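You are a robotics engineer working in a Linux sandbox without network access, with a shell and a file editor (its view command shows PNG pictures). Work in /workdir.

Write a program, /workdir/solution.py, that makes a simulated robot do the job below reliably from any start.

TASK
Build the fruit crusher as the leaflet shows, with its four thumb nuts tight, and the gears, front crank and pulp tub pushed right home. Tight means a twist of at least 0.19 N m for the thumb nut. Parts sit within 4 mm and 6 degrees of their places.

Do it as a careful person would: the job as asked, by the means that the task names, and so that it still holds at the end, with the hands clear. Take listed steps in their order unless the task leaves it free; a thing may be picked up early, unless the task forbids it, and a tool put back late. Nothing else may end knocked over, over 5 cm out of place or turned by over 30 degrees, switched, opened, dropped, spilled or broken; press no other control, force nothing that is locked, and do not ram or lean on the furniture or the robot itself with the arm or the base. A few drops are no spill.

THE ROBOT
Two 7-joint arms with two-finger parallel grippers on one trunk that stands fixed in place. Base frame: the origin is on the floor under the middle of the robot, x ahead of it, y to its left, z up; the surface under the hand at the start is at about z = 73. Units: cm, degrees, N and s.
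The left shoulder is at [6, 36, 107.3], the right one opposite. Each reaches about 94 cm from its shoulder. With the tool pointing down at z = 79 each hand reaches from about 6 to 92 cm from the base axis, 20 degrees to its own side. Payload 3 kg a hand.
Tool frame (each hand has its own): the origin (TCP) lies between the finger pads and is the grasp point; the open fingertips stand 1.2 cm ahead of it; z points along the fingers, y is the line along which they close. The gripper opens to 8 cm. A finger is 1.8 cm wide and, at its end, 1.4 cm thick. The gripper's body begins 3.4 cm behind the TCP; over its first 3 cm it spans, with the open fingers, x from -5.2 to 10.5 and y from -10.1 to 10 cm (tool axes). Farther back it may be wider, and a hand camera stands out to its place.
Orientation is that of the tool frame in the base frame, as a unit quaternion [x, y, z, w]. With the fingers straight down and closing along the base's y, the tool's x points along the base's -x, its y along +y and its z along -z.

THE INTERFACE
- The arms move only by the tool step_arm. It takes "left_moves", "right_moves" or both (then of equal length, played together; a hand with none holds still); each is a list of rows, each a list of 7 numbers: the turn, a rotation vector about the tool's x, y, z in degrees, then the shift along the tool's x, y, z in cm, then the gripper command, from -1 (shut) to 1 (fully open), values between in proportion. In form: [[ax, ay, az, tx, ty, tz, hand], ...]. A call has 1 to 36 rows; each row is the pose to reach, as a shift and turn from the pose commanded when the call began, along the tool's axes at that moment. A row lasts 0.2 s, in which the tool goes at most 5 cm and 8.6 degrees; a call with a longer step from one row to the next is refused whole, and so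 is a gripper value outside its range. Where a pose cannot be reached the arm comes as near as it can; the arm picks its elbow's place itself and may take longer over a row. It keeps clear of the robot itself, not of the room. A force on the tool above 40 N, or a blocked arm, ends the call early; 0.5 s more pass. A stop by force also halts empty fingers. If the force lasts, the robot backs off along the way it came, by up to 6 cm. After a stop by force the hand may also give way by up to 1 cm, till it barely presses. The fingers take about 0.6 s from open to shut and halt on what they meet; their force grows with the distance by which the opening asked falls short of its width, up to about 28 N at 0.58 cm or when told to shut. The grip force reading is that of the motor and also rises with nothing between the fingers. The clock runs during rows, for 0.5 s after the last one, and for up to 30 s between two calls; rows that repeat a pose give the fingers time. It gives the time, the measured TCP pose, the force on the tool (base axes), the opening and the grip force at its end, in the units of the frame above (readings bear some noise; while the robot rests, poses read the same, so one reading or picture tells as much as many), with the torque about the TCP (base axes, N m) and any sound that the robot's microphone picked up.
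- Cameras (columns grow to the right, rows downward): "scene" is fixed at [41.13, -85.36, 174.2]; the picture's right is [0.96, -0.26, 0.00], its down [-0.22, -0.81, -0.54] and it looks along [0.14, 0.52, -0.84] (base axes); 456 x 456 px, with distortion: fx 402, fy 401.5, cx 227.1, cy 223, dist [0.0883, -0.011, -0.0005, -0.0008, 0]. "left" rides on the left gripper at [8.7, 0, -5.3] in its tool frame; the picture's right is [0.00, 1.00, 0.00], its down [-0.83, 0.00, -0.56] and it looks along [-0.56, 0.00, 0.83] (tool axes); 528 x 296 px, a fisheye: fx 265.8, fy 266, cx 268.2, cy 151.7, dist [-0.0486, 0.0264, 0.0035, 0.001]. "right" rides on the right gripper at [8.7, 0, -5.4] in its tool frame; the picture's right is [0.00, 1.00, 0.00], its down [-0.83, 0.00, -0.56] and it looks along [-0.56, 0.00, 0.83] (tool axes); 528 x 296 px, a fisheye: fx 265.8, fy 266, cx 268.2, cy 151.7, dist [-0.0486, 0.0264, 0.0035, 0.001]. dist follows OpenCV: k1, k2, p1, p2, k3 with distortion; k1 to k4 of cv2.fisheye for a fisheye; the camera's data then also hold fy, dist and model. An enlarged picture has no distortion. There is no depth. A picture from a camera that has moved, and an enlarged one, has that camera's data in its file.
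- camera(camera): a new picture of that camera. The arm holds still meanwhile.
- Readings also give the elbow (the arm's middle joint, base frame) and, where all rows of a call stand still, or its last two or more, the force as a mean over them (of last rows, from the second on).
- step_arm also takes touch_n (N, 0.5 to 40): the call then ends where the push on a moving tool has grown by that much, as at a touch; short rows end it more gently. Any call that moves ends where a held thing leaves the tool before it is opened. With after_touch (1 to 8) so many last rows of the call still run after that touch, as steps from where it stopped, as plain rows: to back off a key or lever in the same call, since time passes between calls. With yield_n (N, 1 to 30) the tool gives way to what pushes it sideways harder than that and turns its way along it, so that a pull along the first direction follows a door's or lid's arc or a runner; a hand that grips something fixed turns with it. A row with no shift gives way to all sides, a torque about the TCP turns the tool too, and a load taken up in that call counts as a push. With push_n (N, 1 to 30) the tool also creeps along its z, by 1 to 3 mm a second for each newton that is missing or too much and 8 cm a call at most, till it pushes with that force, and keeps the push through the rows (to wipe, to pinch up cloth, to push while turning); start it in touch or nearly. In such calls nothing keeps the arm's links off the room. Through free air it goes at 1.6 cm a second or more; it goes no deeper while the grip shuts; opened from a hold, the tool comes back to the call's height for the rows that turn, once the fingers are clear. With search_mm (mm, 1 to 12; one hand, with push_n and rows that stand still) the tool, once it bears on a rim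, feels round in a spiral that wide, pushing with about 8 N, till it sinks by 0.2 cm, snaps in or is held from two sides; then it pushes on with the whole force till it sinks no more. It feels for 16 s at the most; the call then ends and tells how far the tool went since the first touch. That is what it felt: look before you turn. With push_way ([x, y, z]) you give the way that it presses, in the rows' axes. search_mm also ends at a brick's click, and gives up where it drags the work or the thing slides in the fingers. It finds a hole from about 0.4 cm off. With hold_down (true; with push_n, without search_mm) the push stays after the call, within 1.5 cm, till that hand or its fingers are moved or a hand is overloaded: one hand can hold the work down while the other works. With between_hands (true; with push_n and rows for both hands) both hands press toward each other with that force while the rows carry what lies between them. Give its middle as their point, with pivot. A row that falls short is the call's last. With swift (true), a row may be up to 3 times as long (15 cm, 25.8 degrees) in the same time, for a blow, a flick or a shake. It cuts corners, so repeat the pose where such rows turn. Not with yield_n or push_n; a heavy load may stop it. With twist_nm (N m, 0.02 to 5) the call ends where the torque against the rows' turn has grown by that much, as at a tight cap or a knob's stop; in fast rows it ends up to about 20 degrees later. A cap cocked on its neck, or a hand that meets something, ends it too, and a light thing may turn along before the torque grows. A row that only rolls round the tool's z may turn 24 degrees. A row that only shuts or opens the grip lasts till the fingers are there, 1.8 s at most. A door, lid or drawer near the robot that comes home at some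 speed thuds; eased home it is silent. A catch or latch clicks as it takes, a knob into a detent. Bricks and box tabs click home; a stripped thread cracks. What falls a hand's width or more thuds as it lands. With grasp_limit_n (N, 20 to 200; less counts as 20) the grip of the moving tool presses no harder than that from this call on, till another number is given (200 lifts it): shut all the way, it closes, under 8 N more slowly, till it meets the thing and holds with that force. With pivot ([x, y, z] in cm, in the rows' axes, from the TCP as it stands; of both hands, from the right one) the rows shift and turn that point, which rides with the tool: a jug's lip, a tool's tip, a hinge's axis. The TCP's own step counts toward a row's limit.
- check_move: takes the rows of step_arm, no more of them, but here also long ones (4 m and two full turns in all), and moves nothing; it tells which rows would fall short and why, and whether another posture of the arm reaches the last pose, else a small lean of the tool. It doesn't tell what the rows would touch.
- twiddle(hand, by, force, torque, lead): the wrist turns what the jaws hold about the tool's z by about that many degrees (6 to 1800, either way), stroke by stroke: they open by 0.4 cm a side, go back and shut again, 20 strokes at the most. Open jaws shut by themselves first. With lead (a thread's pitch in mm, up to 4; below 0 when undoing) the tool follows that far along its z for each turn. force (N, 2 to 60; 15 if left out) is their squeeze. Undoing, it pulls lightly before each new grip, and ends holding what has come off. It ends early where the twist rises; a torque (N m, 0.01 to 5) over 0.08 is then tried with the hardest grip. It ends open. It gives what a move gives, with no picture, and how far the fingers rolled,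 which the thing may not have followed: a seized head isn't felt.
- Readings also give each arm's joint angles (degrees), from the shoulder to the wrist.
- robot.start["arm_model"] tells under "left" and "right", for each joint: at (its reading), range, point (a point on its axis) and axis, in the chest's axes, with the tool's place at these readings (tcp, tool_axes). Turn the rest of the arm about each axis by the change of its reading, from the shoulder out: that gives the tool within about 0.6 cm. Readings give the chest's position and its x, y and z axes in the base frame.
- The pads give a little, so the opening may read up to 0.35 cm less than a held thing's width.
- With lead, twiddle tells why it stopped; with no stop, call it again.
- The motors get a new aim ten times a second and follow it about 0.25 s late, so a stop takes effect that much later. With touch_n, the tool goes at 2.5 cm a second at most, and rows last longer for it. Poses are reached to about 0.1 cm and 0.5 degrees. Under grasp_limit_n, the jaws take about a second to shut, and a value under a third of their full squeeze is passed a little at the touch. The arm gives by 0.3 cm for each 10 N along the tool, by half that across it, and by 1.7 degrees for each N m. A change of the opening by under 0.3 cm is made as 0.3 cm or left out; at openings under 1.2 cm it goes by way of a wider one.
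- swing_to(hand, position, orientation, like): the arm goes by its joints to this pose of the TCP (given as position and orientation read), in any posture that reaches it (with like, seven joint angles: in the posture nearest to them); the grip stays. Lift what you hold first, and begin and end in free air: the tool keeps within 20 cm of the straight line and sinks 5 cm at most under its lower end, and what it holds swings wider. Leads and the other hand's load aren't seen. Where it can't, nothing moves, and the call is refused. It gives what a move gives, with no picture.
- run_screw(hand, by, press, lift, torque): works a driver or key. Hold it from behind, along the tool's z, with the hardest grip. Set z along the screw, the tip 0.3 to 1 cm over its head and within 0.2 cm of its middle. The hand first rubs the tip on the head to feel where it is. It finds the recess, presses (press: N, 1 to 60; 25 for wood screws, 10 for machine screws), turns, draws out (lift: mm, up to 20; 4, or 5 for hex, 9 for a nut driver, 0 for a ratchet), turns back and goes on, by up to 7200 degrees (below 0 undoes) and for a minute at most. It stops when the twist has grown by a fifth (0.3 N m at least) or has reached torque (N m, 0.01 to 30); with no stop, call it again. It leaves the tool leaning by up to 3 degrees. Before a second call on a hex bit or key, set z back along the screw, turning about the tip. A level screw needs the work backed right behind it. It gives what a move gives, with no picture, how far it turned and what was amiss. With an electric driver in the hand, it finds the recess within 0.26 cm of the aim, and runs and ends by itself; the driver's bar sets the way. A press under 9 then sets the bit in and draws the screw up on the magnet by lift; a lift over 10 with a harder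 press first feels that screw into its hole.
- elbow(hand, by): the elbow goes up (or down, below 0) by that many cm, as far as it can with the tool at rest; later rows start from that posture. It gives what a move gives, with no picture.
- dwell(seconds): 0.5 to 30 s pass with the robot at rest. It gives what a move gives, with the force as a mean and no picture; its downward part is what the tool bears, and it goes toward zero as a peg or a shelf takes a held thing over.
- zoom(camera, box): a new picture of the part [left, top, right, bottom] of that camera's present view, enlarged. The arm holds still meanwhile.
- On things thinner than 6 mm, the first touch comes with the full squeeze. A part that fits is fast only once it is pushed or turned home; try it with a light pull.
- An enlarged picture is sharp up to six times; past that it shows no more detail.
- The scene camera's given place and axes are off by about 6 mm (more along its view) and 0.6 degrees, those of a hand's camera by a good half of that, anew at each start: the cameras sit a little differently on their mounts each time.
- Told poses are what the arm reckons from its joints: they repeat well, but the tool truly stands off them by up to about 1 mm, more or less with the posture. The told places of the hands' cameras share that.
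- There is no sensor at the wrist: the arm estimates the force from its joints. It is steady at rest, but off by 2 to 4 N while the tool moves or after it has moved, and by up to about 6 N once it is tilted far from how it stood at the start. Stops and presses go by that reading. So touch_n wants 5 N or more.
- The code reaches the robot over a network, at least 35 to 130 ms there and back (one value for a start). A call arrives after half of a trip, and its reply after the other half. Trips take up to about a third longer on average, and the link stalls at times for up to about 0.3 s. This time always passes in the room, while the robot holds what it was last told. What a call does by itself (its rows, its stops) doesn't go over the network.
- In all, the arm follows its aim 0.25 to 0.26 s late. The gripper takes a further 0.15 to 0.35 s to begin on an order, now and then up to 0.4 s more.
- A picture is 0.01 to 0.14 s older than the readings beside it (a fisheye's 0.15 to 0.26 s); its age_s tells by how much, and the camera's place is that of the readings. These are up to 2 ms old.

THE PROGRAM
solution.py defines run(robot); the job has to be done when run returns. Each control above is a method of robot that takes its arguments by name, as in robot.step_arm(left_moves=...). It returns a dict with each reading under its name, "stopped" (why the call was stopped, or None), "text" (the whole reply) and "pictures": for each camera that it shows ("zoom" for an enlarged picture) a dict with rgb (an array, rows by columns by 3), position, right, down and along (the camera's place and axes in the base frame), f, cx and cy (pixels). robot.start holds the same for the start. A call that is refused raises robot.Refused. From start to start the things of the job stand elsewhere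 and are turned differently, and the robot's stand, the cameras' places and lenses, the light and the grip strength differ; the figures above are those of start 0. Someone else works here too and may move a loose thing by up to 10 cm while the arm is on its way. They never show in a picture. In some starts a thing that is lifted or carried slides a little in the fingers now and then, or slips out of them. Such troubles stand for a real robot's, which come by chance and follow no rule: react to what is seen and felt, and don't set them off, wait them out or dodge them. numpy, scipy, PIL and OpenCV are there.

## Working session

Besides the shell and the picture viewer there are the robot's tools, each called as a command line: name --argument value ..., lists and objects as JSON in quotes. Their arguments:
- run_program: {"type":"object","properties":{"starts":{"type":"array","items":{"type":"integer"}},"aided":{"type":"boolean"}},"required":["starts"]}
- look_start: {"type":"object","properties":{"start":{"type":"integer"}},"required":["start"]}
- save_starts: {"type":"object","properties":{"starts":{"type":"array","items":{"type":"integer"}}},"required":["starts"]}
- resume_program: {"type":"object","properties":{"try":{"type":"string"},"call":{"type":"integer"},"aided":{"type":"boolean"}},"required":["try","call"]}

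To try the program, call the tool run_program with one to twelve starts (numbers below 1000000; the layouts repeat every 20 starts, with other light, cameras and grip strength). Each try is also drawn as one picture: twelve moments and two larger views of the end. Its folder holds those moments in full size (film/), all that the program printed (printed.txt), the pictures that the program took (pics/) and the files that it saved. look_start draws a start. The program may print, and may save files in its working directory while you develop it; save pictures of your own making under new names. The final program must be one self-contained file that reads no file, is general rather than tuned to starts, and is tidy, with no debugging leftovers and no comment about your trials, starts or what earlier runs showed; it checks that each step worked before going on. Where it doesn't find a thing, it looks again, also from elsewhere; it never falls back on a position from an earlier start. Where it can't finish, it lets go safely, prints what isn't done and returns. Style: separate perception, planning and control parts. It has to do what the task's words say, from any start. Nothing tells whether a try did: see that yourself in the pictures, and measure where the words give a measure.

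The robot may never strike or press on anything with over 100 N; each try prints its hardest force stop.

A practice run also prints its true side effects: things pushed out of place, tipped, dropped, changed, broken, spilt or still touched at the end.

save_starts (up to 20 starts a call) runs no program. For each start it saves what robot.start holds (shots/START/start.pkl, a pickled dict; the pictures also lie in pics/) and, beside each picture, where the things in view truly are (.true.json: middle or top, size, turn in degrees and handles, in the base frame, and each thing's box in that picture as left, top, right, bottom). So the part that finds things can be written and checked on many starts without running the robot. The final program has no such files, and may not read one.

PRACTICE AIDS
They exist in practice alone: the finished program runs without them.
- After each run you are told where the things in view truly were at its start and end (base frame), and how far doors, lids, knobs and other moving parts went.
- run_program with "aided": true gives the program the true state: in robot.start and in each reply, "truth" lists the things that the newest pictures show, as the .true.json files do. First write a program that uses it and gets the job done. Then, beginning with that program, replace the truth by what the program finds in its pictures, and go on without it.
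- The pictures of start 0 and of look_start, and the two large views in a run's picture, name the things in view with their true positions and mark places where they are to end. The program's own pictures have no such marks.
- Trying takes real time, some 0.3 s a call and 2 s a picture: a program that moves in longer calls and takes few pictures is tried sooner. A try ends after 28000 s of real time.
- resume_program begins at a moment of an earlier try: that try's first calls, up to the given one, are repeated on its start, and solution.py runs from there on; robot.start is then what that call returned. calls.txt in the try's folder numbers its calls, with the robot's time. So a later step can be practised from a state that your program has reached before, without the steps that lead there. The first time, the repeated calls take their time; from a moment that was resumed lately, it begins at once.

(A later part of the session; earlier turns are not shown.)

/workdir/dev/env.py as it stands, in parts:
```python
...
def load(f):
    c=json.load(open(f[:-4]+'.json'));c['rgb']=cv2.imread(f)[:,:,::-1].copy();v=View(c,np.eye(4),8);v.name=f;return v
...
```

```bash
cd /workdir; head -60 runs/061_start303/calls.txt | cut -c1-200; cat src/30_view.py; cat runs/061_start303/pics/006_zoom.json
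```

```text
1 3.8 s step_arm
2 4.9 s elbow
3 6.5 s step_arm
4 7.6 s dwell
5 7.7 s zoom
6 9.7 s step_arm
7 10.8 s dwell
8 10.8 s zoom
9 14.1 s step_arm
10 15.2 s dwell
11 15.3 s zoom
12 19.2 s step_arm
13 20.2 s dwell
14 20.3 s zoom
15 24.2 s step_arm
16 25.2 s dwell
17 25.3 s zoom
18 26.5 s step_arm
19 27.6 s dwell
20 27.7 s zoom
21 29.1 s step_arm
22 30.2 s dwell
23 30.3 s zoom
24 31.9 s step_arm
25 38.1 s step_arm
26 39.2 s dwell
27 39.3 s zoom
28 41.3 s step_arm
29 42.4 s dwell
30 42.5 s zoom
31 44.5 s step_arm
32 45.6 s dwell
33 45.7 s zoom
34 47.5 s step_arm
35 48.6 s dwell
36 48.7 s zoom
37 50.5 s step_arm
38 51.7 s dwell
39 51.7 s zoom
40 53.8 s step_arm
41 54.9 s dwell
42 55.0 s zoom
43 59.6 s step_arm
44 61.0 s elbow
45 64.9 s step_arm
46 68.5 s step_arm
47 69.5 s dwell
48 69.6 s zoom
49 73.6 s step_arm
50 74.7 s elbow
51 75.8 s dwell
52 75.8 s zoom
53 79.7 s step_arm
54 81.0 s elbow
55 82.1 s dwell
56 82.2 s zoom
57 83.3 s step_arm
58 84.4 s dwell
59 84.5 s zoom
60 86.1 s step_arm


# ======================================================================================
# Perception
# ======================================================================================

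class View:
    """An undistorted picture from a hand camera, with the tool's pose and opening at the time.

    `told` is the camera's given pose and `pose` the one in use.
    """

    def __init__(self, picture, tool, opening):
        self.rgb = np.asarray(picture["rgb"])
        self.focal = float(picture["f"])
        self.centre = np.array([picture["cx"], picture["cy"]], float)
        self.size = np.array(self.rgb.shape[1::-1])
        self.told = from_axes(picture["position"], [picture[k] for k in ("right", "down", "along")])
        self.pose, self.tool, self.opening = self.told, tool, opening
        self.screens = hand_bodies(tool, opening)[:3]
        tone = np.sqrt(self.rgb.astype(np.float32) + 8) * 16
        self.tone = cv2.GaussianBlur(tone, (0, 0), 0.8)

    def corrected(self, offset):
        """The camera's pose if it sits off its given mount by this twist, in the tool's axes."""
        return nudged(self.told, (np.reshape(offset, (2, 3)) @ self.tool[:3, :3].T).ravel())

    @property
    def eye(self):
        return self.pose[:3, 3]

    def scale_at(self, shape, pose):
        """Pixels to the cm at a body's middle."""
        return self.focal / np.linalg.norm(apply(pose, shape.middle) - self.eye)

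    def project(self, points):
        local = apply(inverse(self.pose), points)
        return local[..., :2] / np.maximum(local[..., 2:], 1e-3) * self.focal + self.centre

    def shows(self, pixels, margin=3):
        return ((pixels >= margin) & (pixels <= self.size - 1 - margin)).all(axis=-1)

    def on_level(self, pixels, z):
        """Where the rays through these pixels meet the level z."""
        flat = (np.asarray(pixels, float) - self.centre) / self.focal
        rays = np.concatenate([flat, np.ones_like(flat[..., :1])], axis=-1) @ self.pose[:3, :3].T
        return self.eye + rays * (z - self.eye[2]) / rays[..., 2:]

    def in_sight(self, points, others, swell):
        """Whether each point is hidden neither by the hand nor by one of the other bodies."""
        free = np.ones(len(points), bool)
        rays = unit(points - self.eye)
        for shape, pose in [*self.screens, *others]:
            aside = np.linalg.norm(np.cross(rays, apply(pose, shape.middle) - self.eye), axis=1)
            near = free & (aside < shape.radius + swell)
            if near.any():
                back = inverse(pose)
                free[near] = ~shape.hides(apply(back, self.eye), apply(back, points[near]), swell)
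        return free

    def edges_of(self, shape, pose, others=()):
        """The shape's visible edge samples: indices, pixels, unit normals and lengths in pixels."""
        index = shape.outline(apply(inverse(pose), self.eye))
        index = index[self.shows(self.project(apply(pose, shape.points[index])))]
        index = index[self.in_sight(apply(pose, shape.points[index]), others, 0.03)]
        pixels = self.project(apply(pose, shape.points[index]))
        along = self.project(apply(pose, shape.points[index] + shape.tangents[index])) - pixels
        return index, pixels, unit(along)[:, ::-1] * [1, -1], np.linalg.norm(along, axis=1)

    def exposure(self, shape, pose, others):
        """The share of a body's outline that is in the picture and not hidden."""
        whole = shape.outline(apply(inverse(pose), self.eye))
        return len(self.edges_of(shape, pose, others)[0]) / max(1, len(whole))

    def steps_across(self, pixels, normals, reach):
        """The colour steps along each normal: their offsets in pixels and their strengths."""
        ticks = np.arange(-reach - 2, reach + 3)
        line = pixels[:, None] + normals[:, None] * ticks[:, None]
        side = (normals[:, ::-1] * [1, -1])[:, None] * 2
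        rails = [cv2.remap(self.tone, (line + k * side).astype(np.float32), None,
                           cv2.INTER_LINEAR, borderMode=cv2.BORDER_REPLICATE) for k in (-1, 0, 1)]
        mean = sum(rails) / 3
        slope = np.linalg.norm(mean[:, 2:] - mean[:, :-2], axis=2) / 2
        skew = np.linalg.norm(rails[2] - rails[0], axis=2)[:, 2:-2] / 4
        before, here, after = slope[:, :-2], slope[:, 1:-1], slope[:, 2:]
        peak = (here >= before) & (here > after) & (here > 1.3) & (skew < 0.45 * here + 0.3)
        nudge = (before - after) / np.minimum(2 * (before - 2 * here + after), -1e-6)
        return ticks[2:-2] + np.clip(nudge, -0.5, 0.5), here * peak

    def nearest_steps(self, pixels, normals, reach):
        """For each normal, the offset of the likeliest step and how far to trust it (0 to 1)."""
        offsets, strengths = self.steps_across(pixels, normals, int(np.ceil(reach)))
        trust = strengths / (strengths + 4)
        best = np.argmax(trust * np.exp(-(offsets / reach) ** 2), axis=1)
        rows = np.arange(len(pixels))
        return offsets[rows, best], trust[rows, best]

    def edge_distances(self):
        """For each of twelve directions, the distance to an edge that runs that way, in 1/4 pixels."""
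        dx, dy = (cv2.Sobel(self.tone, cv2.CV_32F, *order) for order in ((1, 0), (0, 1)))
        xx, yy, xy = ((a * b).sum(axis=2) for a, b in ((dx, dx), (dy, dy), (dx, dy)))
        strength = np.sqrt(xx + yy)
        normal = np.arctan2(cv2.blur(2 * xy, (3, 3)), cv2.blur(xx - yy, (3, 3))) / 2
        floor = max(14.0, 2.2 * float(np.median(strength)))
        edges = cv2.Canny((strength * np.cos(normal)).astype(np.int16),
                          (strength * np.sin(normal)).astype(np.int16),
                          floor, 2 * floor, L2gradient=True) > 0
        maps = []
        for direction in range(0, 180, 15):
            alike = np.abs(wrap(np.degrees(normal) + 90 - direction, 180)) < 18
            distances = cv2.distanceTransform((~(edges & alike)).astype(np.uint8), cv2.DIST_L2, 3)
            maps.append(np.rint(4 * np.minimum(distances, 63.75)).astype(np.uint8))
        return np.array(maps)

    def segments(self):
        """The picture's straight edges, as pairs of pixels."""
        finder = cv2.createLineSegmentDetector()
        found = [finder.detect(np.ascontiguousarray(self.rgb[..., channel]))[0]
                 for channel in (0, 2)]
        ends = np.vstack([np.zeros((0, 1, 4)), *(f for f in found if f is not None)])
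        return ends.reshape(-1, 2, 2)

    def colours(self):
        """Masks of the kit's colours; bare metal and white plastic count as pale."""
        smooth = cv2.GaussianBlur(self.rgb, (0, 0), 1.0)
        red, green, blue = np.log(smooth.astype(np.float32) + 6).transpose(2, 0, 1)
        warmth, tint = red - blue, green - red
        ground = min(0.6, np.percentile(warmth, 70))
        masks = {"green": tint > min(0.05, np.median(tint)) + 0.2}
        masks["table"] = np.abs(warmth - ground) < 0.13
        masks["pale"] = (tint < 0.25) & (warmth < 0.8)
        masks["warm"] = (warmth > ground + 0.2) | ((smooth[..., 0] > 235) & (warmth > 0.1))
        masks["dark"] = masks["pale"] & (green < np.percentile(green, 70) - 0.35)
        return masks

    def patches(self, colour):
        """The middle pixels of the patches of a colour, largest first."""
        _, _, sizes, middles = cv2.connectedComponentsWithStats(self.colours[colour].astype(np.uint8))
        return middles[1:][np.argsort(-sizes[1:, cv2.CC_STAT_AREA])]

    def coloured(self, colour, pixels):
        column, row = np.moveaxis(np.clip(np.rint(pixels), 0, self.size - 1).astype(int), -1, 0)
        return self.colours[colour][row, column] & self.shows(pixels, 0)

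    def rate(self, shape, index, poses, tolerance):
        """For each pose, the share of these edge samples that fall near a like edge."""
        if len(poses) > 500:
            return np.concatenate([self.rate(shape, index, half, tolerance)
                                   for half in np.array_split(poses, 2)])
        local = (inverse(self.pose) @ poses).astype(np.float32)
        spin = local[:, :3, :3].transpose(0, 2, 1)
        points = shape.points[index].astype(np.float32) @ spin + local[:, None, :3, 3]
        tangents = shape.tangents[index].astype(np.float32) @ spin
        flat = points[..., :2] / np.maximum(points[..., 2:], 0.1)
        along = tangents[..., :2] - flat * tangents[..., 2:]
        pixels = flat * self.focal + self.centre
        column, row = np.moveaxis(np.clip(np.rint(pixels), 0, self.size - 1).astype(int), -1, 0)
        direction = np.rint(np.arctan2(along[..., 1], along[..., 0]) * 12 / np.pi).astype(int) % 12
        near = np.maximum(0, 1 - self.edge_distances[direction, row, column] / min(4 * tolerance, 255))
        weights = np.linalg.norm(along, axis=2)
        return (near * weights * self.shows(pixels, 0)).sum(axis=1) / weights.sum(axis=1)
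{"position": [45.82, -15.06, 121.6], "right": [-0.0026, 1.0, 0.0015], "down": [0.9704, 0.0021, 0.2415], "along": [0.2415, 0.0021, -0.9704], "f": 263.5, "cx": 265.0, "cy": 262.5, "age_s": 0.228}
```

View /workdir/runs/061_start308/film.png

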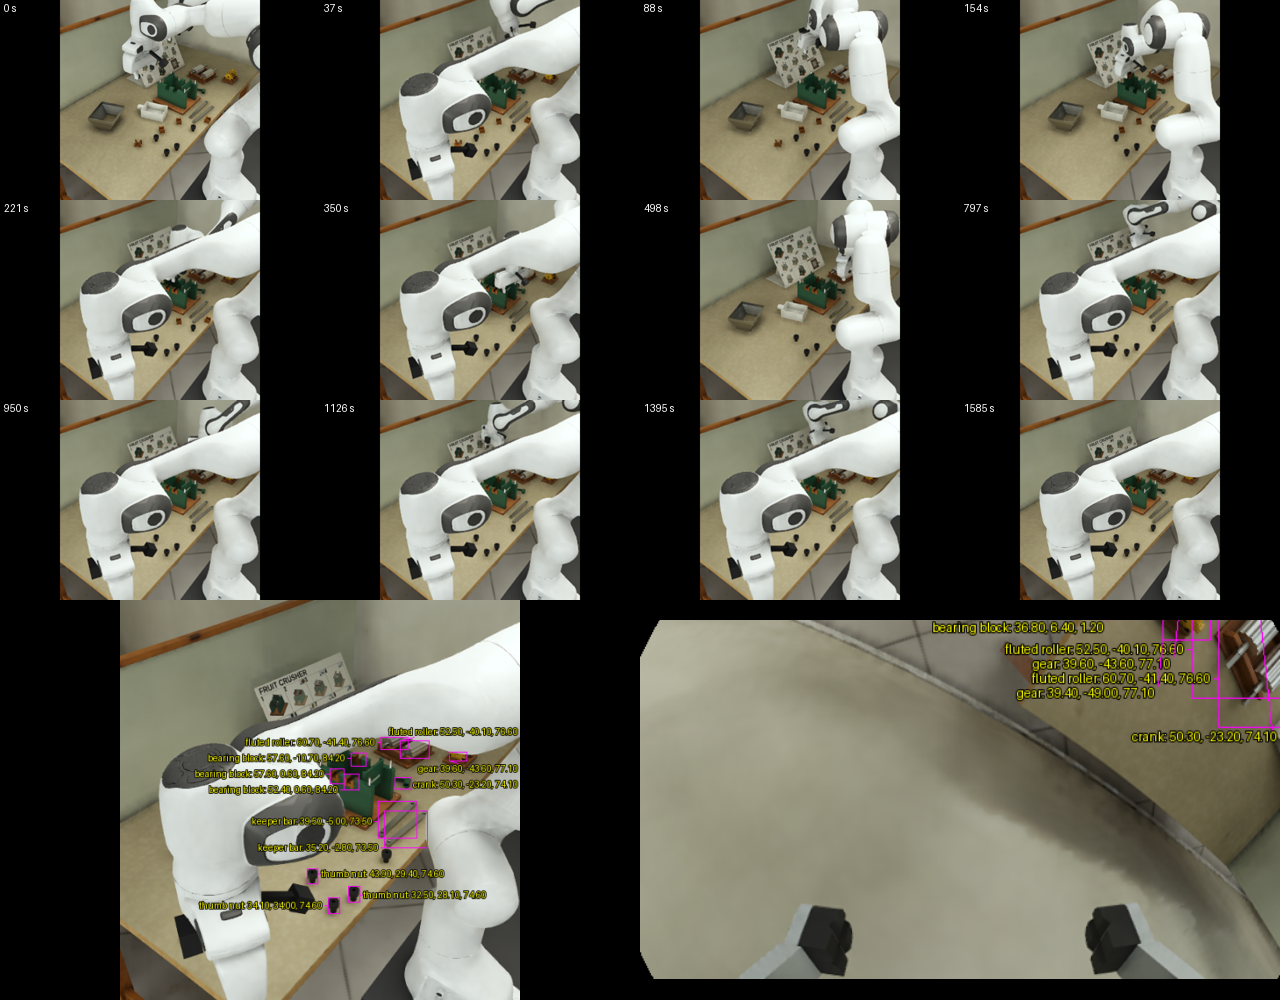

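```bash
cd /workdir; awk '$1>=135 && $1<=200' runs/061_start308/calls.txt | tr '\n' ';' | cut -c1-2500; echo; python3 - <<'E'
import json,glob
for f in sorted(glob.glob('runs/061_start308/pics/*_zoom.json')):
    n=int(f.split('/')[-1][:3] if f.split('/')[-1][3]=='_' else f.split('/')[-1][:4])
    if 140<=n<=215:
        c=json.load(open(f)); print(n,c['position'],c['along'],round(c['f']))
E
cat src/50_control.py
```

```text
135 229.4 s step_arm;136 230.4 s elbow;137 235.2 s step_arm;138 236.3 s dwell;139 236.4 s zoom;140 238.1 s step_arm;141 240.7 s step_arm;142 241.8 s step_arm;143 242.6 s step_arm;144 244.6 s step_arm;145 245.7 s dwell;146 245.7 s zoom;147 249.8 s step_arm;148 251.9 s step_arm;149 253.0 s dwell;150 253.1 s zoom;151 255.1 s step_arm;152 256.1 s dwell;153 256.2 s zoom;154 257.5 s step_arm;155 260.1 s step_arm;156 262.5 s step_arm;157 264.2 s step_arm;158 266.3 s step_arm;159 267.4 s dwell;160 267.5 s zoom;161 271.5 s step_arm;162 275.1 s step_arm;163 276.1 s elbow;164 279.8 s step_arm;165 283.1 s step_arm;166 284.2 s dwell;167 284.3 s zoom;168 285.8 s step_arm;169 288.4 s step_arm;170 289.6 s step_arm;171 290.3 s step_arm;172 291.9 s step_arm;173 293.4 s dwell;174 294.8 s step_arm;175 297.0 s step_arm;176 299.4 s step_arm;177 300.5 s dwell;178 300.5 s zoom;179 309.8 s step_arm;180 310.9 s dwell;181 310.9 s zoom;182 321.5 s step_arm;183 322.6 s dwell;184 322.7 s zoom;185 331.4 s step_arm;186 332.5 s dwell;187 332.6 s zoom;188 341.0 s step_arm;189 342.1 s dwell;190 342.2 s zoom;191 345.0 s step_arm;192 346.1 s dwell;193 346.1 s zoom;194 350.3 s step_arm;195 351.4 s dwell;196 351.5 s zoom;197 356.0 s step_arm;198 357.1 s dwell;199 357.1 s zoom;200 365.9 s step_arm;

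143 [52.21, 16.85, 85.54] [-0.424, 0.3696, -0.8269] 736
147 [61.11, 0.71, 95.43] [-0.561, -0.0088, -0.8278] 652
151 [61.07, 0.71, 94.14] [-0.5608, 0.0004, -0.828] 595
158 [60.92, 0.8, 98.36] [-0.5476, -0.0063, -0.8367] 790
166 [36.6, 17.72, 88.17] [0.3679, -0.4219, -0.8286] 1089
173 [36.63, 17.89, 85.59] [0.3721, -0.4205, -0.8275] 742
178 [48.89, -10.73, 95.47] [0.5579, 0.0014, -0.83] 654
181 [48.93, -10.77, 93.89] [0.5592, 0.0114, -0.829] 588
189 [48.88, -10.71, 97.88] [0.5629, 0.0007, -0.8266] 782
197 [31.68, -7.41, 88.03] [-0.0614, 0.5603, -0.826] 1078
209 [28.78, -1.75, 119.92] [0.0436, 0.0608, -0.9972] 472
213 [32.84, -1.54, 119.85] [-0.0482, 0.0636, -0.9968] 471


# ======================================================================================
# Control
# ======================================================================================

class Setback(Exception):
    """A step went wrong in a way that another attempt may mend."""


class Missing(Setback):
    """A search of the whole table has not turned up a thing."""


class Arm:
    """One arm with its gripper and camera."""

    ROW_CM, ROW_DEGREES, ROWS_PER_CALL = 4.8, 8.2, 20

    def __init__(self, robot, side):
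        self.robot, self.side = robot, side
        start = robot.start
        chest = from_axes(start["chest position"], start["chest axes"])
        self.kinematics = Kinematics(start["arm_model"][side], chest)
        self.read(start)
        self.lens = {key: start["pictures"][side][key] for key in ("f", "cx", "cy")}
        self.mount = inverse(self.tool) @ View(start["pictures"][side], self.tool, self.opening).told
        self.correction = np.zeros(6)
        self.jaws = min(8.0, self.opening)
        self.missed = []

    def read(self, reply):
        self.tool = shift(*reply[f"{self.side}_position"])
        self.tool[:3, :3] = Rotation.from_quat(reply[f"{self.side}_orientation"]).as_matrix()
        self.force = np.array(reply[f"{self.side}_force"], float)
        self.opening = float(reply[f"{self.side}_gripper_width"])
        self.joints = np.array(reply[f"{self.side}_joint angles"], float)
        self.stopped = reply["stopped"] or ""
        # The shoulder has two sets of angles for each posture; the flipped one is near its limits.
        self.flipped = abs(self.joints[2]) > 90
        if self.flipped:
            self.joints[:3] = wrap(self.joints[:3] * [1, -1, 1] + [180, 0, 180])

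    def play(self, poses, **options):
        """Runs one row for each pose."""
        rows = [[*np.roll(to_twist(inverse(self.tool) @ pose), 3).tolist(), self.jaws / 4 - 1]
                for pose in poses]
        self.read(self.robot.step_arm(**{f"{self.side}_moves": rows}, **options))
        if "left the tool" in self.stopped:
            raise Setback("the part slipped out of the fingers")

    def paced(self, waypoints, pace):
        """One pose a row along the waypoints, easing in and out; `pace` 1 is full speed."""
        points = [self.tool, *waypoints]
        legs = [max(np.divide(gap(a, b), (self.ROW_CM, self.ROW_DEGREES))) + 1e-6
                for a, b in zip(points, points[1:])]
        ends = np.cumsum(legs)
        count = int(np.ceil(ends[-1] / pace + 1.5))
        steps = np.minimum(1, 0.4 * np.minimum(np.arange(count) + 1, count - np.arange(count)))
        poses = []
        for reached in np.cumsum(steps) / steps.sum() * ends[-1]:
            leg = min(np.searchsorted(ends, reached), len(legs) - 1)
            poses.append(blend(points[leg + 1], points[leg], (ends[leg] - reached) / legs[leg]))
        return poses

    def short_of(self, pose):
        """How far the tool is from a pose, four degrees counting as a cm."""
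        return max(np.divide(gap(self.tool, pose), (1, 4)))

    def follow(self, waypoints, pace=1.0, tolerance=0.5):
        """Moves through free air."""
        poses = self.paced(waypoints, pace)
        parts = np.array_split(poses, -(-len(poses) // self.ROWS_PER_CALL))
        for part in parts:
            self.play(self.paced(part, pace) + [part[-1]])
            if not self.stopped and self.short_of(part[-1]) > 0.5:
                self.play(self.paced(part[-1:], pace)[:36])
            if self.stopped or self.short_of(part[-1]) > (tolerance if part is parts[-1] else 3):
                self.missed.append(poses[-1])
                raise Setback(f"the {self.side} arm fell short {self.stopped}")

    def creep(self, waypoints, speed=1.0, touch=10):
        """Moves at `speed` cm/s until it meets `touch` newtons. Tells whether it got through."""
        poses = []
        for start, goal in zip([self.tool, *waypoints], waypoints):
            distance, angle = gap(start, goal)
            count = int(np.clip(np.ceil(max(distance, angle / 8) / (0.2 * speed)),
                                1, 36 // len(waypoints)))
            poses += [blend(start, goal, (k + 1) / count) for k in range(count)]
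        self.play(poses, touch_n=touch)
        if not self.stopped and gap(self.tool, poses[-1])[0] > 0.25:
            self.play([self.tool @ inverse(poses[-1]) @ self.tool])
            return False
        return not self.stopped

    def close_in(self, pose, touch=10):
        """Goes the last bit to a pose among things."""
        if not self.creep([pose], 2.0, touch) and self.short_of(pose) > 0.25:
            self.missed.append(pose)
            raise Setback("something is in the hand's way")

    def set_jaws(self, opening):
        self.jaws = float(np.clip(opening, 0, 8))
        self.play([self.tool])

    def screw(self, torque, pitch_mm, drop, opening):
        """Runs the nut between the jaws down by `drop`. Tells whether it met the torque twice.

        The hand drifts as it twiddles, so it is set back on the nut between the rounds.
        """
        top, sunk, met = self.tool[:3, 3], 0, 0
        for _ in range(8):
            reply = self.robot.twiddle(hand=self.side, by=540 if met else 1260, force=18,
                                       torque=torque, lead=pitch_mm)
            self.read(reply)
            self.jaws = opening
            met += "torque" in self.stopped
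            if met == 2 or (self.stopped and "torque" not in self.stopped):
                break
            sunk = min(drop, sunk + reply["fingers rolled"] / 360 * pitch_mm / 10)
            self.creep([shift(*top - sunk * Z - self.tool[:3, 3]) @ self.tool], 2.0)
        self.set_jaws(opening)
        return met == 2

    def change_posture(self, control, **aim):
        self.read(control(hand=self.side, **aim))
        if self.stopped:
            raise Setback(f"the {self.side} arm can't change its posture {self.stopped}")

    def raise_elbow(self):
        self.change_posture(self.robot.elbow, by=30)

    def unwind(self):
        """Swings the joints back to their usual posture. The hand must be well in the clear."""
        self.change_posture(self.robot.swing_to, position=self.tool[:3, 3].tolist(),
                            orientation=Rotation.from_matrix(self.tool[:3, :3]).as_quat().tolist(),
                            like=self.kinematics.solve([self.tool])[0][0].tolist())

    def picture(self, point, radius):
        """An enlarged view of a ball about the point; its eye is reckoned from the tool's reading."""
        local = apply(inverse(self.tool @ self.mount), point)
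        off_axis = np.arctan2(np.linalg.norm(local[:2]), local[2])
        column, row = unit(local[:2]) * off_axis * self.lens["f"] + [self.lens["cx"], self.lens["cy"]]
        half = np.clip(np.arctan2(radius, np.linalg.norm(local)) * self.lens["f"], 44, 205)
        column, row = np.clip(column, half + 1, 527 - half), np.clip(row, 9, 287)
        area = [float(v) for v in (column - half, row - 8, column + half, row + 8)]
        self.read(self.robot.dwell(seconds=0.5))
        reply = self.robot.zoom(camera=self.side, box=area)
        picture = dict(reply["pictures"]["zoom"], position=(self.tool @ self.mount)[:3, 3])
        view = View(picture, self.tool, self.opening)
        view.pose = view.corrected(self.correction)
        keep_view(self, view)  #D
        return view
```

```bash
cd /workdir; cat src/42_plan.py
```

```text
def tilted(yaw, lean=0):
    """The tool's attitude from above.

    At yaw 0 the jaws close along y and the camera is toward -x; `lean` raises the camera.
    """
    return turn(Z, yaw) @ turn(Y, lean) @ POINTING_DOWN


def hold(point, yaw, lean=0):
    """The tool's pose with the middle of its pads at a point."""
    return shift(*point) @ tilted(yaw, lean) @ shift(z=-PAD_MIDDLE)


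def leeway(arm, obstacles, poses):
    """For each tool pose, the joints' room in degrees.

    It counts for less where the arm comes near a thing or the other arm, and where
    it has failed to get before.
    """
    poses, kinematics = np.array(poses), arm.kinematics
    joints, room = kinematics.solve(poses)
    room = np.min([room, 6 * obstacles.forearm_room(kinematics.forearm(joints)),
                   6 * kinematics.shoulder_room(joints)], axis=0)
    for missed in arm.missed:
        room -= 25 * (np.abs(poses - missed) < [0.3, 0.3, 0.3, 3]).all(axis=(1, 2))
    return room


def viewpoints(arm, obstacles, target, distance, yaw, lean):
    """Clear, reachable tool poses that aim the camera at a point, nearest to the wish first."""
    lens = apply(arm.mount, [0, 0, distance])
    changes = sorted(itertools.product(range(-90, 91, 30), range(-40, 41, 10)),
                     key=lambda change: abs(change[0]) + 2 * abs(change[1]))
    poses = [shift(*target) @ tilted(yaw + swing, lean + tip) @ shift(*-lens)
             for swing, tip in changes if -35 <= lean + tip <= 45]
    for pose, room in zip(poses, leeway(arm, obstacles, poses)):
        if room > 8 and obstacles.clearance(hand_bodies(pose, 8)) >= 3:
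            yield pose


def face_views(arm, obstacles, gear):
    """Tool poses from which a gear's face shows aslant, the plainest and handiest first."""
    def flaw(tool):
        sight = (tool @ arm.mount)[:3, 2]
        awkward = abs(wrap(heading(sight) - arm.kinematics.bearing(gear.middle)))
        return abs(abs(sight @ gear.pose[:3, 1]) - 0.62) + awkward / 1200

    axis = heading(gear.pose[:3, 1])
    sides = [viewpoints(arm, obstacles, gear.middle, 22, yaw, -5) for yaw in (axis, axis + 180)]
    return sorted((tool for side in sides for tool in itertools.islice(side, 6)), key=flaw)


Grip = collections.namedtuple("Grip", "pose width cost", defaults=[0])
Move = collections.namedtuple("Move", "cost thing arm grip symmetry goal")
Stroke = collections.namedtuple("Stroke", "cost thing arm opening path")

PAD_MIDDLE, HOVER, SPARE_OPENING, HANG = 0.33, 7.5, 1.2, 60
ELBOW_ROOM, BELOW_HAND, SLIDING_LEANS = 8, 4.2, (0, 12, -12, 22, -22, 32, 45)
TABLE_END = 70  # How far the table runs to the right of the frame. Beyond it stands a wall.
STATIONS = {"right": [(-12, -4), (-14, -22), (-8, -38), (14, -38), (24, -24), (16, -4)],
            "left": [(16, 20), (14, 46), (-8, 46), (-10, 26), (-14, 8)]}
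AS_IT_LIES = [np.eye(4)]
HALF_TURNS = [np.eye(4), turn(Z, 180)]
QUARTER_ROLLS = [turn(Y, angle) for angle in range(0, 360, 90)]
SYMMETRIES = {
    "block": HALF_TURNS, "hopper": HALF_TURNS, "crank": AS_IT_LIES, "tub": AS_IT_LIES,
    "roller": [roll @ turn(Y, play) for roll in QUARTER_ROLLS for play in (0, 7.5, -7.5, 17, -17)],
    "bar": [half @ turn(X, angle) for half in HALF_TURNS for angle in (0, 180)],
    "gear": [half @ roll for half in HALF_TURNS for roll in QUARTER_ROLLS],
    "nut": [turn(Z, angle) for angle in range(0, 360, 30)]}
# Grips with which a part can go to its seat.
FITTING_GRIPS = {
    "block": [Grip(hold((0, 0, 0.57), yaw, lean), 2.5, abs(lean) / 30)
              for yaw in (0, 180) for lean in (0, 15, -15, 30)],
    "roller": [Grip(hold((0, -8.35, 0), 90, lean), 0.9, (lean + 18) / 9) for lean in (-18, -9, 0)],
    "bar": [Grip(hold((x, 0, 0.66 + abs(lean) / 130), yaw, lean), 1.68, abs(x) / 3 + abs(lean) / 30)
            for x in (0, 2.6, -2.6) for yaw in (0, 180) for lean in (0, 15, -15)],
    "nut": [Grip(hold((0, 0, 1.35), yaw, lean), 2.64, abs(lean) / 2)
            for yaw in range(0, 360, 30) for lean in (0, 6, -6)],
    "gear": [Grip(turn(Y, roll) @ hold((0, 0, 1.75), yaw), 1.39)
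             for roll in (0, 15, -15, 30) for yaw in (0, 180)],
    "crank": [Grip(turn(Y, flip) @ hold((0, -1.25, 0.1), yaw), 2.19, yaw > 90)
              for flip in (0, 180) for yaw in (90, 270)],
    "hopper": [Grip(hold((x, y, 7.2), yaw + 90 * (y == 0), lean), 0.3, abs(lean) / 30)
               for x, y in ((0, 6.85), (0, -6.85), (7.35, 0), (-7.35, 0))
               for yaw in (0, 180) for lean in (0, 20)],
    "tub": [Grip(hold((-8.7, 0, 3.6), yaw, lean), 2.4, abs(lean) / 30)
            for yaw in (0, 180) for lean in (0, 15, -15)]}
# Where else a part can be pinched to shift it: a point, the way the jaws close, and the width.
PINCHES = {
    "block": [((0, 0, 0), Y, 2.5), ((0, 0.9, 0), X, 3.3), ((0, -0.9, 0), X, 3.3),
              ((0, 0, 0), (1.65, 1.25, 0), 4.14), ((0, 0, 0), (1.65, -1.25, 0), 4.14),
              ((1, 0, 0), Z, 2.6), ((-1, 0, 0), Z, 2.6)],
    "roller": [((0, 0, 0), apply(turn(Y, roll), X), 4.96) for roll in range(0, 180, 30)],
    "bar": [((x, 0, 0), Y, 1.68) for x in (0, 3, -3, 5, -5)],
    "nut": [((0, 0, 0), Z, 3.2)]
    + [((0, 0, 0.9), apply(turn(Z, yaw), X), 2.64) for yaw in range(0, 180, 30)],
    "gear": [((0, 0, 0), Y, 1.39)]
    + [((0, 0, 0), apply(turn(Y, roll), X), 5.9) for roll in range(0, 180, 30)],
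    "crank": [((0, -1.25, 0), X, 2.19), ((0, -1.45, 0), Y, 2.9), ((7, -5.12, 0), Y, 5.55)]
    + [((7, y, 0), X, 2.14) for y in (-3.8, -4.6, -6)]
    + [((x, -2.62, 0), Y, 0.55) for x in (2.3, 3.5, 4.7)],
    "hopper": [((0, side * y, z), Y, 0.3) for side in SIGNS for y, z in ((6.85, 7.2), (4.05, 0.35))]
    + [((side * x, 0, z), X, 0.3) for side in SIGNS for x, z in ((7.35, 7.2), (6, 0.35))],
    "tub": [((-8.7, 0, 3.6), Y, 2.4), ((-8.7, 0, 3.6), Z, 1.65), ((6.25, 0, 4.2), X, 0.3)]
    + [((-0.8, side * 4.15, 4.2), Y, 0.3) for side in SIGNS]}
# Grips near the ends of a bar, by which it can be drawn but not lifted.
END_GRIPS = {end: [Grip(hold((end * x, 0, 0.66 + lean / 130), yaw, sign * end * lean), 1.68)
                   for lean in (0, 15, 22, 30, 42) for x in (7, 8.5, 9.2)
                   for yaw, sign in ((0, 1), (180, -1))] for end in SIGNS}
# Where a part can be dragged by, whichever way the jaws close.
DRAG_POINTS = {"block": [(0, 0, 0)], "nut": [(0, 0, 0)], "gear": [(0, 0, 0)],
               "bar": [(8, 0, 0), (-8, 0, 0)], "roller": [(0, -8.5, 0), (0, 6.4, 0)],
               "crank": [(0, -1.2, 0), (3.7, -2.6, 0), (7.3, -3.4, 0), (7, -5.7, 0), (7, -7, 0)]}
# How far from upright a part can be let go so that it still falls upright.
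TIPPING = {"block": 31, "nut": 10, "gear": 8, "hopper": 20, "tub": 20}
SMALL_PARTS, VESSELS = ("block", "nut", "gear"), ("hopper", "tub")


def slant(kind, pose):
    """How far a part is tipped from standing upright."""
    height = np.hypot(pose[2, 0], pose[2, 2]) if kind == "gear" else pose[2, 2]
    return np.degrees(np.arccos(np.clip(height, -1, 1)))


def carrying_grips(thing, level, leans=(0, 7, -7, 15, -15, 22, -22, 30, 42)):
    """Grips from above on a part, however it lies."""
    grips, itself = [], Obstacles(level, [(thing.shape, thing.pose)] * (thing.kind in VESSELS))
    top = bounds(thing.shape, thing.pose)[1][2]
    for point, closing, width in PINCHES[thing.kind]:
        point, closing = apply(thing.pose, point), unit(thing.pose[:3, :3] @ closing)
        if thing.kind in SMALL_PARTS:
            point[2] = max(point[2], top - max(1.3, width / 2))
        if abs(closing[2]) > 0.27:
            continue
        lever = np.linalg.norm((point - thing.middle)[:2])
        for side, lean in itertools.product(SIGNS, leans):
            tool = hold(point, heading(closing) + 90 * side, lean)
            tool[2, 3] += max(0, level + 0.2 - bounds(FINGER, tool)[0][2])
            if itself.clearance(hand_bodies(tool, width + 1), 1, table=False) > 0.2:
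                grips.append(Grip(inverse(thing.pose) @ tool, width, lever / 4 + width / 3))
    return grips


def way_out(kind, grip, pose):
    """The poses through which a part is lifted.

    A roller held by its square is too heavy to stay level, so it is swung up to hang.
    """
    if kind != "roller" or grip.width > 1:
        return [shift(z=height) @ pose for height in (2.5, 5)]
    hinge = shift(*apply(pose, [0, 6.1, 0]) - 0.65 * Z) @ turn(Z, heading(pose[:3, 1]) - 90)
    swing = [shift(z=tilt / HANG) @ hinge @ turn(X, -tilt) @ inverse(hinge) @ pose
             for tilt in np.linspace(0, HANG, 7)[1:]]
    return swing + [shift(z=4) @ swing[-1]]


def lowering(pose):
    """The poses through which a part is set down on the table."""
    return [shift(z=height) @ pose for height in (12, 8, 3, 0)]


def pushes(point, way, run_up, attitudes, rearing=0):
    """For each attitude, tool poses that come down and then drive the fingertips to a point.

    The hand gets its lean on the way, by `rearing` degrees a cm.
    """
    def touching(spot, attitude):
        corners = PAD.corners * [1, 0, 1]
        foremost = corners[np.argmax(apply(attitude, corners) @ (way - Z))]
        return shift(*spot) @ attitude @ shift(*-foremost)

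    def path(attitude):
        start = touching(point - run_up * way, attitude @ turn(Y, rearing * run_up))
        return [shift(z=5) @ start, start, touching(point, attitude)]

    return list(map(path, attitudes))


def cheapest(plans):
    return min(filter(None, plans), key=lambda plan: plan.cost, default=None)


class Planner:
    """Chooses which arm works on which part, and how."""

    def __init__(self, scene, arms):
        self.scene, self.arms = scene, arms

    def _obstacles(self, thing):
        return Obstacles(self.scene.level, self.scene.bodies(thing))

    @staticmethod
    def _strain(arm, obstacles, paths):
        """For each list of tool poses, a cost for nearness to the arm's limits; inf if beyond."""
        room = leeway(arm, obstacles, [pose for path in paths for pose in path])
        room = np.minimum.reduceat(room, np.cumsum([0] + [len(path) for path in paths[:-1]]))
        return np.where(room > 2, 1.5 * (1 - np.minimum(room, 24) / 24) ** 2, np.inf)

    @staticmethod
    def _tightness(obstacles, path, opening, least):
        """A cost for how near the hand comes to things.

        It is inf if a finger is nearer than `least`, or the rest nearer than twice that.
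        """
        room = 1.0
        for shape, pose in (body for tool in path for body in hand_bodies(tool, opening)):
            berth = 0 if shape is FINGER else least
            room = obstacles.clearance([(shape, pose)], room + berth, table=False) - berth
            height = bounds(shape, pose)[0][2] - obstacles.level
            if room <= least or height < (0 if shape is FINGER else 0.5):
                return np.inf
        return 2 * (1 - room)

    def move(self, thing, pose, symmetries, grips, goals):
        """The cheapest way of taking a part from a pose to one of the goals, or None.

        A goal is a list of the part's poses on its way in; it is let go at the last one.
        """
        picks, puts = {}, {}
        for (g, grip), (s, symmetry) in itertools.product(enumerate(grips), enumerate(symmetries)):
            tool = pose @ symmetry @ grip.pose
            if tool[2, 2] < -0.45:
                lift = way_out(thing.kind, grip, pose @ symmetry)
                picks[g, s] = [tool, tool @ shift(z=-3), tool @ shift(z=-HOVER),
                               lift[-1] @ grip.pose, shift(z=5) @ lift[-1] @ grip.pose]
        for g, (k, goal) in itertools.product({g for g, _ in picks}, enumerate(goals)):
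            if (goal[-1] @ grips[g].pose)[2, 2] < -0.45:
                puts[g, k] = [step @ grips[g].pose for step in goal[::-1]]
                puts[g, k].append(puts[g, k][0] @ shift(z=-4))
        if not puts:
            return None
        obstacles = self._obstacles(thing)

        @functools.cache
        def tightness(g, index, picking):
            if picking:
                return self._tightness(obstacles, picks[g, index], grips[g].width + SPARE_OPENING, 0.15)
            return self._tightness(obstacles, puts[g, index], grips[g].width + 0.3, 0)

        options = []
        for arm in self.arms:
            pick_strain = dict(zip(picks, self._strain(arm, obstacles, list(picks.values()))))
            put_strain = dict(zip(puts, self._strain(arm, obstacles, list(puts.values()))))
            for (g, s), k in itertools.product(picks, range(len(goals))):
                if np.isfinite(strain := pick_strain[g, s] + put_strain.get((g, k), np.inf)):
                    first, last = picks[g, s][0], puts[g, k][0]
                    distance, angle = gap(first, last)
                    leaning = 2 + first[2, 2] + last[2, 2]
                    cost = grips[g].cost + strain + distance / 100 + angle / 400 + 6 * leaning
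                    options.append((cost, g, s, k, arm))
        best = Move(np.inf, *[None] * 5)
        for cost, g, s, k, arm in sorted(options, key=lambda option: option[0]):
            for index, picking in ((s, True), (k, False)):
                if cost < best.cost:
                    cost += tightness(g, index, picking)
            if cost < best.cost:
                best = Move(cost, thing, arm, grips[g], symmetries[s], goals[k])
        return best if best.thing else None

    def stroke(self, thing, paths, opening):
        """The best of several paths of the empty hand, given in the frame's axes, or None."""
        placed = [[self.scene.frame @ blend(start, end, part) for start, end in zip(path, path[1:])
                   for part in np.linspace(0, 1, 4 + int(gap(start, end)[0] / 8))] for path in paths]
        obstacles = self._obstacles(thing)
        costs = [self._tightness(obstacles, path, opening, 0.05) + 0.5 * rank / len(paths)
                 for rank, path in enumerate(placed)]
        return cheapest(Stroke(cost, thing, arm, opening, path) for arm in self.arms
                        for path, cost in zip(paths, costs + self._strain(arm, obstacles, placed))
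                        if np.isfinite(cost))

    def _unhandiness(self, thing, spots):
        """For spots to which a thing may go, a cost for being cramped, near the edge or far off."""
        scene = self.scene
        room = np.full(len(spots), 13.0)
        for other, pose in scene.bodies(thing):
            for corners in (apply(pose, solid) for solid in other.solids):
                below_hand = corners[:, 2].max() < scene.level + BELOW_HAND
                room = np.minimum(room, outside_by(ConvexHull(corners[:, :2]), spots) + 7 * below_hand)
        near_edge = np.maximum(outside_by(scene.ground, spots) + 7, 0)
        costs = np.linalg.norm(spots - thing.middle, axis=1) / 15 + near_edge - room
        for arm in self.arms:
            reach = np.linalg.norm((spots - arm.kinematics.shoulder)[:, :2], axis=1)
            costs += np.maximum(np.abs(reach - 53) - 18, 0) / 3
        return costs

    def resting_places(self, thing, attitude):
        """For free spots on the table, the roomiest and handiest first: the ways to set it there."""
        scene, shape = self.scene, thing.shape
        spots = apply(scene.frame, [(x, y, 0) for x in range(-24, 31, 2) for y in range(-50, 61, 2)])
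        spots = spots[outside_by(scene.ground, spots) < -2]
        costs = self._unhandiness(thing, spots)
        centred = shift(*-apply(attitude, shape.middle)[:2], -bounds(shape, attitude)[0][2]) @ attitude
        obstacles = self._obstacles(thing)
        for spot in distinct(spots[np.argsort(costs)], 3, 40):
            poses = [shift(*spot[:2], scene.level) @ turn(Z, yaw) @ centred
                     for yaw in range(0, 360, 30)]
            yield [pose for pose in poses
                   if outside_by(scene.ground, apply(pose, shape.corners)).max() < 1.5
                   and obstacles.clearance([(shape, pose)], 2, table=False) >= 2]

    def put_away(self, thing, arm, grip, origin):
        """The poses through which an arm can set down the part that it took from `origin`."""
        obstacles = self._obstacles(thing)
        for poses in itertools.chain([[origin]], self.resting_places(thing, origin)):
            for pose in poses:
                goal = [*way_out(thing.kind, grip, pose)[::-1], pose]
                path = [step @ grip.pose for step in goal]
                if np.isfinite(self._strain(arm, obstacles, [path])[0]) and np.isfinite(
                        self._tightness(obstacles, [shift(z=0.5) @ tool for tool in path],
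                                        grip.width + 0.8, 0.2)):
                    return goal
        return [shift(z=5) @ origin, origin]

    def reaches(self, kind, *places):
        """Whether one arm can hold a part, in the usual grip, at all these places on the frame."""
        path = [self.scene.frame @ place @ FITTING_GRIPS[kind][0].pose for place in places]
        return any(arm.kinematics.solve(path)[1].min() > 2 for arm in self.arms)

    def to_seat(self, thing, pose, way_in):
        return self.move(thing, pose, SYMMETRIES[thing.kind], FITTING_GRIPS[thing.kind], [way_in])

    def can_lift(self, thing, pose, grips):
        return self.move(thing, pose, AS_IT_LIES, grips, [[pose]]) is not None

    def relay(self, thing, way_in):
        """A move that sets a part down where it can be taken to its seat from, or None."""
        grips = carrying_grips(thing, self.scene.level)
        if not self.can_lift(thing, thing.pose, grips):
            return None
        found = []
        attitude = thing.pose if thing.kind in ("roller", "gear", "crank") else np.eye(4)
        for poses in self.resting_places(thing, attitude):
            for pose in poses:
                onward = self.to_seat(thing, pose, way_in)
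                first = onward and self.move(thing, thing.pose, AS_IT_LIES, grips, [lowering(pose)])
                if first:
                    found.append(first._replace(cost=first.cost + onward.cost))
            if len(found) >= 8:
                break
        return cheapest(found)

    def turn_over(self, thing):
        """A move that tips a fallen part upright or, if it is upside down, onto its side. Or None."""
        kind, table = thing.kind, Obstacles(self.scene.level, [])

        def clears_table(grip, pose):
            lowered = shift(z=table.level - bounds(thing.shape, pose)[0][2]) @ pose
            return np.isfinite(self._tightness(table, [lowered @ grip.pose], grip.width, 0))

        grips = [grip for grip in carrying_grips(thing, table.level, range(-36, 63, 3))
                 if clears_table(grip, thing.pose)]
        aim = 90 if slant(kind, thing.pose) > 135 else 0
        tippings = [(miss + 4 * grip.cost, grip, attitude) for grip in grips
                    for angle in np.outer(SIGNS, (90, 83, 76, 68, 60, 52)).ravel()
                    for attitude in [turn((thing.pose @ grip.pose)[:3, 1], angle) @ thing.pose]
                    if (miss := abs(slant(kind, attitude) - aim)) < (31 if aim else TIPPING[kind])
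                    and clears_table(grip, attitude)]
        tippings.sort(key=lambda tipping: tipping[0])
        for _, grip, attitude in tippings:
            if self.can_lift(thing, thing.pose, [grip]):
                spots = itertools.islice(self.resting_places(thing, attitude), 12)
                goals = [lowering(pose) for poses in spots for pose in poses]
                if move := self.move(thing, thing.pose, AS_IT_LIES, [grip], goals):
                    return move
        grips = [grip for _, grip, _ in tippings]
        return self.bring_out(thing, lambda pose: self.can_lift(thing, pose, grips))

    def bring_out(self, thing, suits):
        """A move that takes a part, as it lies, to a pose that suits. Or None."""
        grips = carrying_grips(thing, self.scene.level)
        if not self.can_lift(thing, thing.pose, grips):
            return None
        for poses in itertools.islice(self.resting_places(thing, thing.pose), 20):
            goals = [lowering(pose) for pose in poses if gap(pose, thing.pose)[0] > 2 and suits(pose)]
            if move := self.move(thing, thing.pose, AS_IT_LIES, grips, goals):
                return move
        return None

    def make_room(self, thing):
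        """A move that takes away the nearest of the loose parts round a thing, or None."""
        obstacles = Obstacles(self.scene.level, [(thing.shape, thing.pose)])

        def spacing(other, pose):
            below_hand = bounds(other.shape, pose)[1][2] < obstacles.level + BELOW_HAND
            return obstacles.clearance([(other.shape, pose)], ELBOW_ROOM, table=False) + 5 * below_hand

        others = self.scene.loose("block", "nut", "bar", "crank", "hopper", "tub")
        moves = (self.bring_out(other, lambda pose: spacing(other, pose) >= ELBOW_ROOM)
                 for other in sorted(others, key=lambda other: spacing(other, other.pose))
                 if other is not thing and spacing(other, other.pose) < ELBOW_ROOM)
        return next(filter(None, moves), None)

    def _frees(self, bar, way, distance, grips):
        """Whether a bar can slide so far along one of its own axes, and be gripped there."""
        poses = [bar.pose @ shift(*way * slid)
                 for slid in (distance / 2, distance - 0.5, distance + 0.5)]
        bodies = [(bar.shape, pose) for pose in poses]
        return (self._obstacles(bar).clearance(bodies, 1, table=False) > 0.15
                and outside_by(self.scene.ground, apply(poses[-1], bar.shape.corners)).max() < 1.5
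                and all(self.can_lift(bar, pose, grips) for pose in poses[1:]))

    def push_aside(self, bar, grips):
        """A stroke that pushes a bar sideways to where one of the grips reaches it, or None."""
        place = inverse(self.scene.frame) @ bar.pose
        for distance, side in itertools.product(range(2, 9), SIGNS):
            if self._frees(bar, side * Y, distance, grips):
                way = side * place[:3, 1]
                attitudes = [tilted(heading(way) + yaw, sign * lean) for lean in (0, 5, 9, 14, 20)
                             for yaw, sign in ((0, 1), (180, -1))]
                points = apply(place, [(x, side * (distance - 0.87), 0) for x in (0, 3, -3)]) - 0.2 * Z
                paths = [path for point in points
                         for path in pushes(point, way, distance + 0.4, attitudes)]
                if stroke := self.stroke(bar, paths, 8):
                    return stroke
        return None

    def push_along(self, bar, grips):
        """A stroke that pushes a bar by its end to where one of the grips reaches it, or None."""
        for distance, end in itertools.product(range(3, 16, 2), SIGNS):
            if self._frees(bar, end * X, distance, grips):
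                way = unit(end * bar.pose[:3, 0] * [1, 1, 0])
                behind = [*(bar.middle - 11.6 * way)[:2], self.scene.level + 1.25]
                tools = [hold(behind, heading(way) + yaw, lean)
                         for lean in SLIDING_LEANS for yaw in (90, 270)]
                if stroke := self._slide_by(bar, tools, (distance + 0.4) * way, 0):
                    return stroke
        return None

    def draw_out(self, bar, grips):
        """A stroke that draws a bar by its end to where one of the grips reaches it, or None."""
        place = inverse(self.scene.frame) @ shift(*bar.middle[:2], self.scene.level + 0.49)
        place = place @ turn(Z, heading(bar.pose[:3, 0]))
        for distance, end in itertools.product(range(3, 22, 2), SIGNS):
            if self._frees(bar, end * X, distance, grips):
                paths = [[place @ grip.pose @ shift(z=-HOVER), place @ grip.pose,
                          place @ shift(end * distance, 0, 0.1) @ grip.pose] for grip in END_GRIPS[end]]
                if stroke := self.stroke(bar, paths, 1.68 + SPARE_OPENING):
                    return stroke
        return None

    def slide_out(self, bar):
        """A stroke toward freeing a bar that lies too near something to be lifted, or None."""
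        grips, ends = carrying_grips(bar, self.scene.level), END_GRIPS[1] + END_GRIPS[-1]
        stroke = self.push_aside(bar, grips) or self.draw_out(bar, grips)
        if stroke or self.can_lift(bar, bar.pose, ends):
            return stroke
        return self.push_aside(bar, ends) or self.push_along(bar, ends)

    def _free_slides(self, thing):
        """The free straight slides that take a part to a handier spot, the best first."""
        ground, obstacles = self.scene.ground, self._obstacles(thing)
        spots = thing.middle + np.vstack([ring(distance, 0, 36) for distance in (3, 6, 9, 13, 18, 24)])
        spots = spots[outside_by(ground, spots) < max(-2, outside_by(ground, thing.middle))]
        gains = self._unhandiness(thing, thing.middle[None]) - self._unhandiness(thing, spots)
        grazing = obstacles.clearance([(thing.shape, thing.pose)], 0, table=False) - 0.15
        for slide in spots[np.argsort(-gains)[:np.sum(gains > 0.2)]] - thing.middle:
            swept = [(thing.shape, shift(*part * slide) @ thing.pose)
                     for part in np.linspace(0.1, 1.1, 11)]
            if obstacles.clearance(swept, 0, table=False) > grazing:
                yield slide

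    def _slide_by(self, thing, tools, slide, opening):
        """The best stroke that comes down to one of the tool poses and moves on by `slide`, or None."""
        paths = [[tool @ shift(z=-HOVER), tool, shift(*slide) @ tool] for tool in tools]
        return self.stroke(thing, inverse(self.scene.frame) @ paths, opening)

    def drag_out(self, thing):
        """A stroke that pinches a part any way it can and drags it to more room, or None."""
        points, openings = apply(thing.pose, DRAG_POINTS[thing.kind]), (3.6, 5.2)
        if thing.kind in SMALL_PARTS:
            points[:, 2] = bounds(thing.shape, thing.pose)[1][2] - 0.7
            openings = [2 * thing.shape.radius + 0.3]
        points[:, 2] = np.maximum(points[:, 2], self.scene.level + 1.3)
        itself = Obstacles(self.scene.level, [(thing.shape, thing.pose)])
        tools = [hold(point, yaw, lean) for lean in SLIDING_LEANS
                 for point in points for yaw in range(0, 360, 10)]
        for opening in openings:
            free = [tool for tool in tools if itself.clearance(hand_bodies(tool, opening), 1) > 0
                    and self._slide_by(thing, [tool], 0 * Z, opening)]
            for slide in self._free_slides(thing) if free else ():
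                if stroke := self._slide_by(thing, free, slide + 0.1 * Z, opening):
                    return stroke
        return None

    def nudge(self, thing):
        """A stroke of the shut fingers that pushes a small part to more room, or None."""
        low, high = bounds(thing.shape, thing.pose)
        for slide in self._free_slides(thing):
            way = unit(slide)
            depth = ((thing.middle - apply(thing.pose, thing.shape.corners)) @ way).max()
            behind = thing.middle - depth * way
            tools = [hold([*(behind - berth * way)[:2], z], heading(way) + yaw, lean)
                     for z in (low[2] + 1.4, high[2] + 0.3) for lean in SLIDING_LEANS
                     for yaw, berth in ((0, 1.4), (180, 1.4), (90, 2.2), (270, 2.2))]
            if stroke := self._slide_by(thing, tools, slide + way / 2, 0):
                return stroke
        return None

    def next_action(self, kind, way_in):
        """What to do first to bring a loose part to its seat, or None.

        A part that lies on the frame goes first, and so do parts far from the right arm.
        """
        things = sorted(self.scene.loose(kind), key=lambda thing: -thing.middle[1])
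        things = [thing for thing in things if thing.middle[2] > self.scene.level + 9] or things
        fallen = [thing for thing in things if kind in TIPPING and slant(kind, thing.pose) > 45]
        standing = [thing for thing in things if thing not in fallen]
        direct = [move._replace(cost=move.cost - thing.middle[1] / 8) for thing in standing
                  if (move := self.to_seat(thing, thing.pose, way_in))]
        detours = itertools.chain(
            (self.relay(thing, way_in) for thing in standing),
            (self.slide_out(thing) for thing in things if kind == "bar"),
            map(self.turn_over, fallen),
            (self.drag_out(thing) for thing in things if kind in DRAG_POINTS),
            map(self.make_room, things),
            (self.nudge(thing) for thing in things if kind in (*SMALL_PARTS, "crank")))
        return cheapest(direct) or next(filter(None, detours), None)
```

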